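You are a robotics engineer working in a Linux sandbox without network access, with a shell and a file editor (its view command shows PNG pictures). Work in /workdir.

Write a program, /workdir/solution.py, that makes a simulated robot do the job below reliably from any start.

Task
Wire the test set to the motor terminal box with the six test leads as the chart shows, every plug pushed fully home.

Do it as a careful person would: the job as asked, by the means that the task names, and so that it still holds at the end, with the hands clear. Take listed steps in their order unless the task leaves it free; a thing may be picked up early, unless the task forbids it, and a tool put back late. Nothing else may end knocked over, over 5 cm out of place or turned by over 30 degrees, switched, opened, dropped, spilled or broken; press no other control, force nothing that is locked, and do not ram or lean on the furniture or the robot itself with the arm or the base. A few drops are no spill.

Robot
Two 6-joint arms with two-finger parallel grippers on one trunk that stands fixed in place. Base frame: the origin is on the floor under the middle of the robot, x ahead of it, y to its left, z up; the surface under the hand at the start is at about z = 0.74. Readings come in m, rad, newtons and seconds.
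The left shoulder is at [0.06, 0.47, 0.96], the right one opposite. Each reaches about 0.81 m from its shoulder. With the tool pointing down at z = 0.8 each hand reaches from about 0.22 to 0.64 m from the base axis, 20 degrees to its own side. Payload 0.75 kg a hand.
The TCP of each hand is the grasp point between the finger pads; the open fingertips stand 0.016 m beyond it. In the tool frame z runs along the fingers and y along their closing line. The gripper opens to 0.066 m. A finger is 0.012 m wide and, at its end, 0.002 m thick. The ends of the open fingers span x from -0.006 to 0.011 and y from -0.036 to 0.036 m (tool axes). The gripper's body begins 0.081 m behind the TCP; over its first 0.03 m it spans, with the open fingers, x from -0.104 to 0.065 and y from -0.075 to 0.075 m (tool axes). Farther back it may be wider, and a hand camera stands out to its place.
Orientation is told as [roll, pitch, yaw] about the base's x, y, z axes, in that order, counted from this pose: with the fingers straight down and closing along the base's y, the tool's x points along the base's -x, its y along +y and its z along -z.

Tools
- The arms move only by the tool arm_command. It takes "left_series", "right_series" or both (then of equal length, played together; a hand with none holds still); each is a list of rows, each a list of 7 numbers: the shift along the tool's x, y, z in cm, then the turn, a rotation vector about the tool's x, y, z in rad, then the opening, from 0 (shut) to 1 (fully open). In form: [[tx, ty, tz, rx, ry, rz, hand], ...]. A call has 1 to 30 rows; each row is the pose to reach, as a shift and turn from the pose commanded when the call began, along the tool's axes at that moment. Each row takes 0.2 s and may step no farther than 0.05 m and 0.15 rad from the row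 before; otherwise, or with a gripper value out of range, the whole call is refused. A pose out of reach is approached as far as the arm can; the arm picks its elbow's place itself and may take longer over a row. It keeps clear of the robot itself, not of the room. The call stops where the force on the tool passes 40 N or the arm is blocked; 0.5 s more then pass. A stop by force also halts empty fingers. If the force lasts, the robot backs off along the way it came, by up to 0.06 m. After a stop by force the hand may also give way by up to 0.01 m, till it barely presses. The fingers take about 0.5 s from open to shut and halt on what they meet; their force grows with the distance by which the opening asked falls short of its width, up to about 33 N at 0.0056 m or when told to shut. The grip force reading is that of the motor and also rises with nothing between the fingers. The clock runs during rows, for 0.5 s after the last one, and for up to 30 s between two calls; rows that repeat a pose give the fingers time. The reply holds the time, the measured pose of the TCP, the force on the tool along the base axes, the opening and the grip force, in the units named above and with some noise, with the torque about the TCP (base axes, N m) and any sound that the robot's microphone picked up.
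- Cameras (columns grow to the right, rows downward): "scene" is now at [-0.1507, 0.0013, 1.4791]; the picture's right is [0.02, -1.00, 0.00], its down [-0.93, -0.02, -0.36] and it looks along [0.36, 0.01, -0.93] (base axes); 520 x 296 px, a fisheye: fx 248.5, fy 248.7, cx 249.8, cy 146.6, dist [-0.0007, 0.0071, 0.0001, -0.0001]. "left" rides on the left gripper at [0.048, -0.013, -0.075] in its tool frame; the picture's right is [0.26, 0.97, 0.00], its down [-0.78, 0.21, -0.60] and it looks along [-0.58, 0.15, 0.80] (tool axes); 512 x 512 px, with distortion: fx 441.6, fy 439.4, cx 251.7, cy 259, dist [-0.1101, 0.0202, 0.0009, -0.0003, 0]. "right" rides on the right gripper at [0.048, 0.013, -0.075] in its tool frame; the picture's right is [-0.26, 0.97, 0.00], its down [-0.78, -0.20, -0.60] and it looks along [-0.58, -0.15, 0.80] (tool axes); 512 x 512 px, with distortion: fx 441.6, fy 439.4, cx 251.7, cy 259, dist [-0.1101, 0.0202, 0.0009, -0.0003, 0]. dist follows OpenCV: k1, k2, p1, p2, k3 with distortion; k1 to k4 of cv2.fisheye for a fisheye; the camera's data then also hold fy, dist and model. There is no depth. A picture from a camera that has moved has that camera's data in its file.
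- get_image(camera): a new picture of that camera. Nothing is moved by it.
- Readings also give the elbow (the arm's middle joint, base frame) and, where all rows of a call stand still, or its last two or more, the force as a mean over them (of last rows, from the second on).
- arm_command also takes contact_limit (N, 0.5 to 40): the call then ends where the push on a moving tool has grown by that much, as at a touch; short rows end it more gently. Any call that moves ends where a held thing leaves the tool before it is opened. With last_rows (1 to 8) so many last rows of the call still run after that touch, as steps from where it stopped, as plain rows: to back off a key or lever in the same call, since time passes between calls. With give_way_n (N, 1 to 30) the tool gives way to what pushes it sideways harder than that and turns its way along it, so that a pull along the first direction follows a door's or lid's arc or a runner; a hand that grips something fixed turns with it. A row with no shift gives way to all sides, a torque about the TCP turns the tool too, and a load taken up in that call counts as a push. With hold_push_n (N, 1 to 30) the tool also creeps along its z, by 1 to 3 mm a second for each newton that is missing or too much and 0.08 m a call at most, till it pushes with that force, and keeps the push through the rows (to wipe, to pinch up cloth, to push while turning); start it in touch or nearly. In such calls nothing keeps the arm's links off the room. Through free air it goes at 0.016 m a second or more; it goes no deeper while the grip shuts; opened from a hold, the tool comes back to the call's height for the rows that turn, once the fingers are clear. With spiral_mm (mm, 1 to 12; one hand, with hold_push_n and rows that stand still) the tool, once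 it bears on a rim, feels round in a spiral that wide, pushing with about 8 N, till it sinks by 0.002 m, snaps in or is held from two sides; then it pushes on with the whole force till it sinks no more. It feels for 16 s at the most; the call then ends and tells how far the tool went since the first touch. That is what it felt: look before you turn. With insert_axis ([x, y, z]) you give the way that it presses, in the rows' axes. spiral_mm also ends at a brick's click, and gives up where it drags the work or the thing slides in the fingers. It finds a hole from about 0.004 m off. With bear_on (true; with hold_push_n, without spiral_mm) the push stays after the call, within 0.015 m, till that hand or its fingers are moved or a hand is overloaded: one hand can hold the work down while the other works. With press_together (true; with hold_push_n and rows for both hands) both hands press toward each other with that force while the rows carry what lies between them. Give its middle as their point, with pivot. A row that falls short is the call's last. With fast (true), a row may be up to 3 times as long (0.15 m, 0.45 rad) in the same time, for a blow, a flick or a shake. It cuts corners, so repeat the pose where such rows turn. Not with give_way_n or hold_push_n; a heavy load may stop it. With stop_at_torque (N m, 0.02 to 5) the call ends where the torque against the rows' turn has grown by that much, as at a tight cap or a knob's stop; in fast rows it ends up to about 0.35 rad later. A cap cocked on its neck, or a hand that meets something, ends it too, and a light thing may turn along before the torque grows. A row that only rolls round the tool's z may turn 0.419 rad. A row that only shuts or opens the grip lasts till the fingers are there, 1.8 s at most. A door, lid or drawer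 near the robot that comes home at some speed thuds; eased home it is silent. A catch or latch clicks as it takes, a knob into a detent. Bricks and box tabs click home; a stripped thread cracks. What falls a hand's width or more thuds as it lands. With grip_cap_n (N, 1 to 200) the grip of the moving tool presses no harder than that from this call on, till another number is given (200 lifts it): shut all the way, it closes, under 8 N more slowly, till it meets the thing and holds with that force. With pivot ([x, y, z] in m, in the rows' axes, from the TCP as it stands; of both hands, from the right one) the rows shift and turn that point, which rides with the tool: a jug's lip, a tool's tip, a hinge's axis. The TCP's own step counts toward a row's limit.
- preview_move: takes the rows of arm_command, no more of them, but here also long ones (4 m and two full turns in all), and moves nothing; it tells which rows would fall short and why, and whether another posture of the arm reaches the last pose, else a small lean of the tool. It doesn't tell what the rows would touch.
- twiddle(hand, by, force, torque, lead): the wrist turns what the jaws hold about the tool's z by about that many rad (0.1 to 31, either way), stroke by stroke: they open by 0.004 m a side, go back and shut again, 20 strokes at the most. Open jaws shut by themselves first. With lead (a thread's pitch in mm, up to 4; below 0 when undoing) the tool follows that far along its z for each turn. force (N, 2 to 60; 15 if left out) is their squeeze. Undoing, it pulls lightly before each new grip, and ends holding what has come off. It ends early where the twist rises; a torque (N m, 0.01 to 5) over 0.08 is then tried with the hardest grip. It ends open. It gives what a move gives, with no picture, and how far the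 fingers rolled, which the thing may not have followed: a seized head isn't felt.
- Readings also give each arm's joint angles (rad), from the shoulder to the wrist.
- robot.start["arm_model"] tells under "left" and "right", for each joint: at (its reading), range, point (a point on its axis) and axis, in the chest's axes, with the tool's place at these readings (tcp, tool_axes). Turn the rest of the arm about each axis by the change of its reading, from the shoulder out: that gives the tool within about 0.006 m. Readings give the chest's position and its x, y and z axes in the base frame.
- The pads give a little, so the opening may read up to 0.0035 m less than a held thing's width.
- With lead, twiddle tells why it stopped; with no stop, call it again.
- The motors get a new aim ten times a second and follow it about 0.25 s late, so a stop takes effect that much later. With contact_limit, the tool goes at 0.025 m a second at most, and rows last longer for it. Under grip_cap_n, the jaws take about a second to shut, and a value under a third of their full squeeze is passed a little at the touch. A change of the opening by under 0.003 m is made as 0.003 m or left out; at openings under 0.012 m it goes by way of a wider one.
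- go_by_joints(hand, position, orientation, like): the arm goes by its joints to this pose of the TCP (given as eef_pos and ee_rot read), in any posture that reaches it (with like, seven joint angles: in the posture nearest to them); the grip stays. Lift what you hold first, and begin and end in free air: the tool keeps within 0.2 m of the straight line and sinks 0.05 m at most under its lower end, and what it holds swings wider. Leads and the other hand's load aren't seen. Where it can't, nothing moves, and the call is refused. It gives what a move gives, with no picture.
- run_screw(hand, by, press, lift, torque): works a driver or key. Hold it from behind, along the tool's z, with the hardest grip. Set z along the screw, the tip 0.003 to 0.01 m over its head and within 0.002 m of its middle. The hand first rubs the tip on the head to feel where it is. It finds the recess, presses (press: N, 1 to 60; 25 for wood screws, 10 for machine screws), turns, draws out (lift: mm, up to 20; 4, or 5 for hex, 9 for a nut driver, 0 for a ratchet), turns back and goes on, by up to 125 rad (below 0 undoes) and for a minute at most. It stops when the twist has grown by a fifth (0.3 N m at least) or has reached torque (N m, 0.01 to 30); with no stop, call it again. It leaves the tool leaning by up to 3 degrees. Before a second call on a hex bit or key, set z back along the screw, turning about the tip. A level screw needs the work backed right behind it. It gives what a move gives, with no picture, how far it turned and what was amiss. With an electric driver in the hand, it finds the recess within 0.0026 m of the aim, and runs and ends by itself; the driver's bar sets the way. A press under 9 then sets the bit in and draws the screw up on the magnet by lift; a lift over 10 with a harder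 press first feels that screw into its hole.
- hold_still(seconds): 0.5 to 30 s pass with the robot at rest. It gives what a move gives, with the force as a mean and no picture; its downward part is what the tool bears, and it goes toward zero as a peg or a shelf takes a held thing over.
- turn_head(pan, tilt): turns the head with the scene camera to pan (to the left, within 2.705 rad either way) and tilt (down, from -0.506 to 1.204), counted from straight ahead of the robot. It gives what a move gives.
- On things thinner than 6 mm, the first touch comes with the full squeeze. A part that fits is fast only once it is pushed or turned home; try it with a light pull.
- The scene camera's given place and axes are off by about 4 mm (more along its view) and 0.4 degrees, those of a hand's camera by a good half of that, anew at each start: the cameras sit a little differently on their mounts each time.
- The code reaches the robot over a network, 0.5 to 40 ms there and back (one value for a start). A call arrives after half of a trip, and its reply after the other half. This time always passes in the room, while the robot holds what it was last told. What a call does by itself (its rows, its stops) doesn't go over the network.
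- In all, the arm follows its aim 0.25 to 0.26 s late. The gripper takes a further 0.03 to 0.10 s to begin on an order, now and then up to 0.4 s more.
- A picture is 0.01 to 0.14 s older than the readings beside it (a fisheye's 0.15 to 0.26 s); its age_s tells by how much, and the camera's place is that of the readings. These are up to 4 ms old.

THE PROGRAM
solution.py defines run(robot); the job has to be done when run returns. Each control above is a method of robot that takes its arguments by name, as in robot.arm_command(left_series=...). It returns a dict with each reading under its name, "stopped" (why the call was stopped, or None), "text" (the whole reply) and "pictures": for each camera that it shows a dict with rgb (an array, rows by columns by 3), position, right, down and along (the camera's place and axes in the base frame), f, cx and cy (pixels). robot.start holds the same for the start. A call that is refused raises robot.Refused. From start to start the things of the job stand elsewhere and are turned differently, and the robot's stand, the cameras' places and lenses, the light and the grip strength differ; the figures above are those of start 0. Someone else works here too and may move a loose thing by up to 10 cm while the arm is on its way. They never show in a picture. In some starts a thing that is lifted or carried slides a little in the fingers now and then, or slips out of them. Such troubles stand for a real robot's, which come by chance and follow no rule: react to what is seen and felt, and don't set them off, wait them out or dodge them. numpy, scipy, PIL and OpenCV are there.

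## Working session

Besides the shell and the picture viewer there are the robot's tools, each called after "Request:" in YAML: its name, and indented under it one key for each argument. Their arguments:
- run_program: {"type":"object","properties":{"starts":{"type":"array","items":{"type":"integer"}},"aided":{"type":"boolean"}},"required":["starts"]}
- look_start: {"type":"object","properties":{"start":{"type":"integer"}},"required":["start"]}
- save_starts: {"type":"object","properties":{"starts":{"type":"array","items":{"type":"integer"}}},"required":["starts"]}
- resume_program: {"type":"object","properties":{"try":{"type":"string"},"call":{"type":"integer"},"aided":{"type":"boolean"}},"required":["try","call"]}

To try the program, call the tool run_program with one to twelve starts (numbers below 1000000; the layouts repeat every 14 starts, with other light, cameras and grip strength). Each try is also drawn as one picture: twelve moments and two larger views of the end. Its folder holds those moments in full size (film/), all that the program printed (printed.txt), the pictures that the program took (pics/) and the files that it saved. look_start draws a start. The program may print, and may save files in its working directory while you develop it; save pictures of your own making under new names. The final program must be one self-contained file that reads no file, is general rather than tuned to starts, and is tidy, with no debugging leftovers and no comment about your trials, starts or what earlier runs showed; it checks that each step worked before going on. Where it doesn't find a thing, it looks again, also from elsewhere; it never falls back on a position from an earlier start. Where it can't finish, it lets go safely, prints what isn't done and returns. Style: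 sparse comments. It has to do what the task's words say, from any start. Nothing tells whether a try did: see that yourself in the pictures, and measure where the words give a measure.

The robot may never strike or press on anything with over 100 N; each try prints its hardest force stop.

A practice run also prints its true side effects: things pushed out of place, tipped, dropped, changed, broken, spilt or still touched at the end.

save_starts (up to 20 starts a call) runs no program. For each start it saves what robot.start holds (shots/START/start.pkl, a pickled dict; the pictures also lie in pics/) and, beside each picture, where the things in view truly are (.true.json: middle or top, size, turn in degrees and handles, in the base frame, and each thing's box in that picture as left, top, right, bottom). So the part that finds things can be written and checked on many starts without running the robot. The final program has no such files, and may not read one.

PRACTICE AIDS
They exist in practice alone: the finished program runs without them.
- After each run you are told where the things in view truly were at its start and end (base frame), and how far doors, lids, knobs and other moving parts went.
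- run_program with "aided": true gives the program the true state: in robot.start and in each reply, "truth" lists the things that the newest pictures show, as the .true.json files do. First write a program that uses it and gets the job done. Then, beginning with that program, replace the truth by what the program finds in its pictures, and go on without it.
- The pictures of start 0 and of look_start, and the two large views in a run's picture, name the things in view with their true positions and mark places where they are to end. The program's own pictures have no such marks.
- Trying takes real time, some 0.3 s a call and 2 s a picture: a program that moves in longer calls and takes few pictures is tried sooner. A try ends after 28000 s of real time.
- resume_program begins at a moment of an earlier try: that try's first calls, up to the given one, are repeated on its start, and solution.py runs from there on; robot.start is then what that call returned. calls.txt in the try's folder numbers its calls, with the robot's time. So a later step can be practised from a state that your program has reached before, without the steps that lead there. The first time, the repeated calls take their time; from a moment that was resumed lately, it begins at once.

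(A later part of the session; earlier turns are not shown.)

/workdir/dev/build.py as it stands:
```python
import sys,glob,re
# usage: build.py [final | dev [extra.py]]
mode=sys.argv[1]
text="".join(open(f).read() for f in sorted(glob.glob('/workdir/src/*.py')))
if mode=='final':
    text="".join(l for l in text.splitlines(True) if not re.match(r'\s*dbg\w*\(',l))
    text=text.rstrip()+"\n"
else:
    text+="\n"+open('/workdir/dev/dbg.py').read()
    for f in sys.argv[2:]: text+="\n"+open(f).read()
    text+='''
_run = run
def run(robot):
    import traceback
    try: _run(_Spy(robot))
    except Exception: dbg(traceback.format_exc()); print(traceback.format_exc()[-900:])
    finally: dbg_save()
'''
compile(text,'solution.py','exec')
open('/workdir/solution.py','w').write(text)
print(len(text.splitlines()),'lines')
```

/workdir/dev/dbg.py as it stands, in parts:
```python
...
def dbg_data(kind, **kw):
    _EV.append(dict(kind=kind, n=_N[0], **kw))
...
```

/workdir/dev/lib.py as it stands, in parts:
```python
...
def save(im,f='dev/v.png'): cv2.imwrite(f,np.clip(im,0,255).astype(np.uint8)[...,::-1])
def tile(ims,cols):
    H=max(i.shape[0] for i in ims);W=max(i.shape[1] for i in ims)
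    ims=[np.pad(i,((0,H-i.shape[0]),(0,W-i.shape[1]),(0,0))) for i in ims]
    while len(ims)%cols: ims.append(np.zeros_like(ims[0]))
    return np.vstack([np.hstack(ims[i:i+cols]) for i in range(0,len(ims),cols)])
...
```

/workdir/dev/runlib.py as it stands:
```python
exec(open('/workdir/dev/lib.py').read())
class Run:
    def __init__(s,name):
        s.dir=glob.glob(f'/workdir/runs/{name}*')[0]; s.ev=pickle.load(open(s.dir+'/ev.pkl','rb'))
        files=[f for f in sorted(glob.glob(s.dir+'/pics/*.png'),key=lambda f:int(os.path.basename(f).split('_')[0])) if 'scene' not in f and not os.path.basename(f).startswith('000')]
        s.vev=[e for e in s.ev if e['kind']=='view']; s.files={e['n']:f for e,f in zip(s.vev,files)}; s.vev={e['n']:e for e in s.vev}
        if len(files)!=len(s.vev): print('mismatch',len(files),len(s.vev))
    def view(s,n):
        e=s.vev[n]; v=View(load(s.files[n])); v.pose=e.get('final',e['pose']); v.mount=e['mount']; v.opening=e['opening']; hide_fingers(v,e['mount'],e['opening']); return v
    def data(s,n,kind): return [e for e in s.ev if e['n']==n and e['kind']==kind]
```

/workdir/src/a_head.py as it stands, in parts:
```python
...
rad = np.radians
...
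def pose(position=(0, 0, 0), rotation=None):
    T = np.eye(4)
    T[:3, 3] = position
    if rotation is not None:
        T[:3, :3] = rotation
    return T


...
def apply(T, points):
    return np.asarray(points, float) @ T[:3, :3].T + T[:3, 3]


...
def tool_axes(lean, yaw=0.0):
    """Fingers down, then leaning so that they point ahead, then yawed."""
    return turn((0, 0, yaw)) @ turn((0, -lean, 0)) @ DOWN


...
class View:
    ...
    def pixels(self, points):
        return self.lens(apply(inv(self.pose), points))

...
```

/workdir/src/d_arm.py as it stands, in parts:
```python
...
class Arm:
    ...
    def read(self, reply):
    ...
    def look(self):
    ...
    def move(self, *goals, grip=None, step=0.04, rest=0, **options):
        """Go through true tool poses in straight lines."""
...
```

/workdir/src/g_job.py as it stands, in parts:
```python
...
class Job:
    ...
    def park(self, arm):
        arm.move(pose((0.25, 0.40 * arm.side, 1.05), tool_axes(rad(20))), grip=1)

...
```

```bash
cd /workdir; grep "##" runs/007_start0/log.txt | cut -c1-230; grep -i "click\|sound\|stop" runs/007_start0/log.txt | cut -c1-250
```

```text
[28] ## lift tip [-26.  -70.   -6.1] [  1.    0.8 -22.1] held [ 0.2  0.2  0.7  3.1 -7.4 21.6] lag [  6.9 -33.2 -11.2  -7.7  -5.4   4.1] F [ 3.5 -3.1 -4.4] [-0.11 -0.01 -0.01]
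[30] ## 35 tip [-34.2  -1.9  -1.5] [ 0.5179  0.9159 -0.1501] held [  0.6   0.   -0.  -10.5  15.   25.6] lag [ -5.  -32.6  -2.3  -6.8   0.6  13.7] F [ 5.7 -6.  -4.2] [-0.03 -0.05 -0.12]
[32] ## 25 tip [-25.6   0.3  -1.9] [-0.0214 -0.0188  0.2327] held [  0.6   0.   -0.  -17.3  13.9  30.1] lag [ -5.5  -7.1 -21.   -1.    0.6  -5.8] F [-4.6  4.   2. ] [ 0.07 -0.04  0.13]
[34] ## 19 tip [-19.3   1.5  -1.2] [ 0.3219 -0.2111  0.1934] held [  0.6   0.   -0.  -23.   11.9  33.8] lag [ -5.3  -6.7 -24.    8.2   3.2 -15.8] F [-6.   4.7  1.9] [ 0.01 -0.03  0.05]
[36] ## 13 tip [-11.7  -1.7  -0.4] [ 0.4 -1.3 -0.1] held [  0.2   0.2   0.7 -25.   -6.3  36.5] lag [ -7.4 -11.  -17.4   9.5   2.6 -16.9] F [-5.7  5.2  1.4] [-0.1  -0.05 -0.01]
[38] ## 8 tip [-7.  -1.8 -0.6] [ 0.1 -1.7 -0.4] held [  0.    0.2   1.2 -19.8 -18.1  36. ] lag [ -7.4 -13.9 -11.2   0.8   0.6  -7.3] F [-4.8  3.9  1.9] [0.02 0.07 0.16]
[40] ## 4 tip [-4.8  1.2 -0.9] [ 0.3715 -0.6135 -0.0539] held [  0.3   0.1   0.5 -26.1   2.9  34.1] lag [ -5.2 -10.8 -18.2   0.8   5.4 -10. ] F [-5.2  4.2  1.9] [0.08 0.02 0.16]
[42] ## 1 tip [-0.3802  0.8962  0.2393] [ 0.6818 -0.7726 -0.0565] held [  0.3   0.2   0.6 -26.6  -0.2  32.2] lag [ -3.9 -10.  -16.9  -0.9   1.   -3.4] F [-6.5  5.3  1.3] [-0.05 -0.06  0.03]
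[44] ## -2 tip [ 0.5088 -0.5486 -0.301 ] [ 0.6589 -0.3063  0.0715] held [  0.4   0.1   0.3 -29.7   7.   31.2] lag [ -6.1  -9.6 -18.2  -1.7  -0.2  -3.6] F [-5.9  5.3  1.5] [-0.02 -0.05  0.04]
[46] ## -5 tip [ 1.4 -1.  -0.1] [ 0.6593 -0.4372  0.0856] held [  0.3   0.1   0.4 -29.    2.6  32.1] lag [-10.   -5.4 -24.5  -1.5  -2.2  -8.7] F [-11.9   8.1   5.3] [-0.08 -0.14  0.07]
[48] ## F3 tip [ 1.5 -0.7 -0.1] [ 0.8121 -0.2203  0.1255] held [  0.4   0.1   0.3 -30.5   2.6  28.5] lag [-16.9 -10.8 -20.6  -9.2  -6.4   1. ] F [-12.8   7.7   4.8] [-0.1  -0.05  0.  ]
[50] ## F6 tip [ 1.6 -0.7 -0.1] [0.919  0.0945 0.0573] held [  0.4   0.1   0.3 -31.7   2.2  27.2] lag [-26.7 -10.8 -24.9 -18.6  -7.4   4.7] F [-18.2   9.7   5.6] [-0.07 -0.1   0.05]
[52] ## F9 tip [5.5 0.2 0. ] [1.6 1.6 0.6] held [  0.9  -0.1  -1.  -49.8  34.8  24. ] lag [-31.3 -17.3 -23.8  -6.6   1.7  -5.1] F [-11.4   3.9   0.1] [0.08 0.12 0.05]
[54] ## F12 tip [ 8.6  0.5 -0.5] [2.2 2.9 0.6] held [  1.2  -0.1  -1.4 -69.3  60.5  25.3] lag [-42.4 -17.6 -29.3 -19.4   2.9   3.2] F [-12.2   2.6  -1.1] [0.03 0.27 0.07]
[56] ## F15 tip [ 9.2  0.1 -0.1] [ 3.1  3.4 -0.1] held [  1.6  -0.3  -2.4 -79.2  69.7  36.2] lag [-56.7 -16.7 -37.1 -19.6  -4.5   0.2] F [-16.5   3.9   0.4] [0.07 0.33 0.08]
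[58] ## F18 tip [11.9  0.3 -0.2] [ 3.7  2.9 -0.2] held [  1.5  -0.2  -2.1 -88.3  65.7  37.6] lag [-67.9 -22.1 -36.  -18.8  -6.8  -4.6] F [-19.1   3.3   1.4] [0.13 0.33 0.15]
[60] ## F21 tip [17.8 -0.1  1. ] [ 1.9 -2.9 -1.5] held [ -0.1   0.3   1.3 -52.  -33.4  41.8] lag [-78.  -24.2 -35.8 -27.3 -12.3  -4. ] F [-23.5   4.9  -0.1] [ 0.01  0.16 -0.05]
[62] ## F24 tip [18.1 -0.1  1. ] [ 0.4 -3.1 -1.5] held [ -0.2   0.4   1.7 -30.4 -38.9  26. ] lag [-91.3 -21.4 -48.1 -31.2 -13.3  -5. ] F [-31.2   8.3   3.4] [-0.03  0.12  0.05]
[64] ## F27 tip [18.3 -0.   0.9] [-0.7 -3.2 -1.5] held [ -0.3   0.4   1.9 -15.2 -42.9  13.9] lag [-101.6  -22.9  -51.3  -35.9  -15.3   -5.4] F [-32.    5.5   3.5] [0.24 0.24 0.15]
[66] ## relax tip [18.4 -0.   0.9] [-1.5 -3.4 -1.4] held [ -0.4   0.4   2.1  -2.3 -46.4   7.6] lag [-28.1 -26.8 -18.4 -10.3 -10.4  -4.8] F [-8.  -0.1  1. ] [0.04 0.06 0.1 ]
[67] ## probe 0 1 [-19.7   9.9   1.5] [518.6 151.7 808. ]
[68] ## probe 0 -1 [ 0.  -5.6 -0.6] [518.4 151.8 807.7]
[69] ## probe 0 0 [-11.8   4.7  -0.9] [518.4 151.8 807.8]
[70] ## probe 1 1 [-3.2 -4.8  1.5] [518.4 151.9 807.6]
[71] ## probe 1 -1 [-14.5   7.9   0.1] [518.5 151.7 807.9]
[72] ## probe 1 0 [-7.  -0.1  1.7] [518.5 151.7 807.8]
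[73] ## probe 2 1 [-4.7 -1.6 -3.6] [518.4 151.8 807.9]
[74] ## probe 2 -1 [-12.8   2.9   6.1] [518.7 151.4 807.7]
[75] ## probe 2 0 [-12.2   2.7   4.7] [518.6 151.4 807.7]
[77] ## rest tip [18.4  0.   0.9] [-2.5 -3.7 -0.7] held [ -0.4   0.5   2.1   8.3 -49.2  -1.4] lag [  0.7 -21.3 -13.2   2.5  -1.1  -7.6] F [-0.9 -0.6  3.3] [-0.07  0.    0.06]
[79] ## open tip [18.  -0.1  1. ] [-2.2 -3.  -0.7] held [  0.9   1.    1.2   0.6 -34.   -4.7] lag [  0.1 -21.5 -13.2   7.7   3.5  -7.2] F [ 0.2 -0.2  1. ] [0.01 0.07 0.  ]
```

```bash
cd /workdir; cat > dev/e4.py <<'EOF'
def run(robot):
    job=Job(robot)
    L,R=job.arms
    for a in job.arms: job.park(a)
    # right hand stands still, the left camera looks at it from the side, then the head does
    R.move(pose((0.33,-0.14,0.90),tool_axes(0,0)),grip=0.45,rest=2)
    L.move(pose((0.36,0.16,0.97),tool_axes(rad(55),rad(-90))),rest=2)
    dbg_data('other',T=R.tool); L.look()
    R.move(pose((0.33,-0.14,0.90),tool_axes(0,rad(90))),rest=2)
    dbg_data('other',T=R.tool); L.look()
    R.move(pose((0.33,-0.14,0.90),tool_axes(0,rad(-90))),rest=2)
    dbg_data('other',T=R.tool); L.look()
    R.move(pose((0.33,-0.14,0.95),tool_axes(rad(60),rad(80))),rest=2)
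    dbg_data('other',T=R.tool); L.look()
EOF
python dev/build.py dev dev/e4.py
```

```text
874 lines
```

Request:
run_program:
  starts: [0]

```text
start 0: the program ran to its end; ended at 27 s after 12 calls; force stops 0; side effects: none; picture: runs/008_start0/film.png
truly, at the start (base frame, m): blue test lead middle [0.419, 0.464, 0.743]; blue plug middle [0.51, 0.356, 0.746], turned -126.0 degrees; white test lead middle [0.389, 0.308, 0.743]; white plug middle [0.515, 0.254, 0.746], turned -128.0 degrees; white plug middle [0.474, 0.2, 0.746], turned -127.0 degrees; red test lead middle [0.358, 0.106, 0.743]; red plug middle [0.498, 0.088, 0.746], turned -111.0 degrees; red plug middle [0.474, 0.025, 0.746], turned -111.0 degrees; black test lead middle [0.294, -0.044, 0.743]; black plug middle [0.43, -0.025, 0.746], turned -96.0 degrees; black plug middle [0.423, -0.092, 0.746], turned -96.0 degrees; yellow test lead middle [0.36, -0.27, 0.743]; yellow plug middle [0.468, -0.179, 0.746], turned -64.0 degrees; yellow plug middle [0.498, -0.24, 0.746], turned -64.0 degrees; green test lead middle [0.387, -0.379, 0.743]; green plug middle [0.503, -0.306, 0.746], turned -72.0 degrees
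truly, at the end (base frame, m): blue test lead middle [0.419, 0.464, 0.743]; blue plug middle [0.55, 0.411, 0.746], turned -126.0 degrees; white test lead middle [0.389, 0.308, 0.743]; white plug middle [0.515, 0.254, 0.746], turned -128.0 degrees; red test lead middle [0.358, 0.106, 0.743]; red plug middle [0.498, 0.088, 0.746], turned -111.0 degrees; red plug middle [0.474, 0.025, 0.746], turned -111.0 degrees; black test lead middle [0.294, -0.044, 0.743]; black plug middle [0.43, -0.025, 0.746], turned -96.0 degrees; black plug middle [0.423, -0.092, 0.746], turned -96.0 degrees; yellow test lead middle [0.36, -0.27, 0.743]; yellow plug middle [0.468, -0.179, 0.746], turned -64.0 degrees; yellow plug middle [0.498, -0.24, 0.746], turned -64.0 degrees; green test lead middle [0.387, -0.379, 0.743]; green plug middle [0.503, -0.306, 0.746], turned -72.0 degrees; green plug middle [0.524, -0.371, 0.746], turned -72.0 degrees
```

```bash
cd /workdir; python - <<'EOF'
exec(open('/workdir/dev/runlib.py').read())
R=Run('008'); out=[]
for e in R.ev:
    if e['kind']!='other': continue
    v=R.view(e['n']+1); im=(255*(v.rgb/255)**0.55).astype(np.uint8).copy(); im=cv2.resize(im,None,fx=1.4,fy=1.4)
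    C=np.array(list(itertools.product((-0.104,0.065),(-0.075,0.075),(-0.081,-0.111))))
    uv=(v.pixels(apply(e['T'],C))*1.4).astype(int)
    for i in range(8):
        for b in (1,2,4):
            if i&b==0: cv2.line(im,tuple(map(int,uv[i])),tuple(map(int,uv[i|b])),(0,255,0),1)
    cv2.circle(im,tuple(map(int,v.pixels(e['T'][:3,3])*1.4)),3,(255,0,0),-1)
    out.append(im[::-1,::-1])
save(tile(out,2))
EOF
```

```text
(no output)
```

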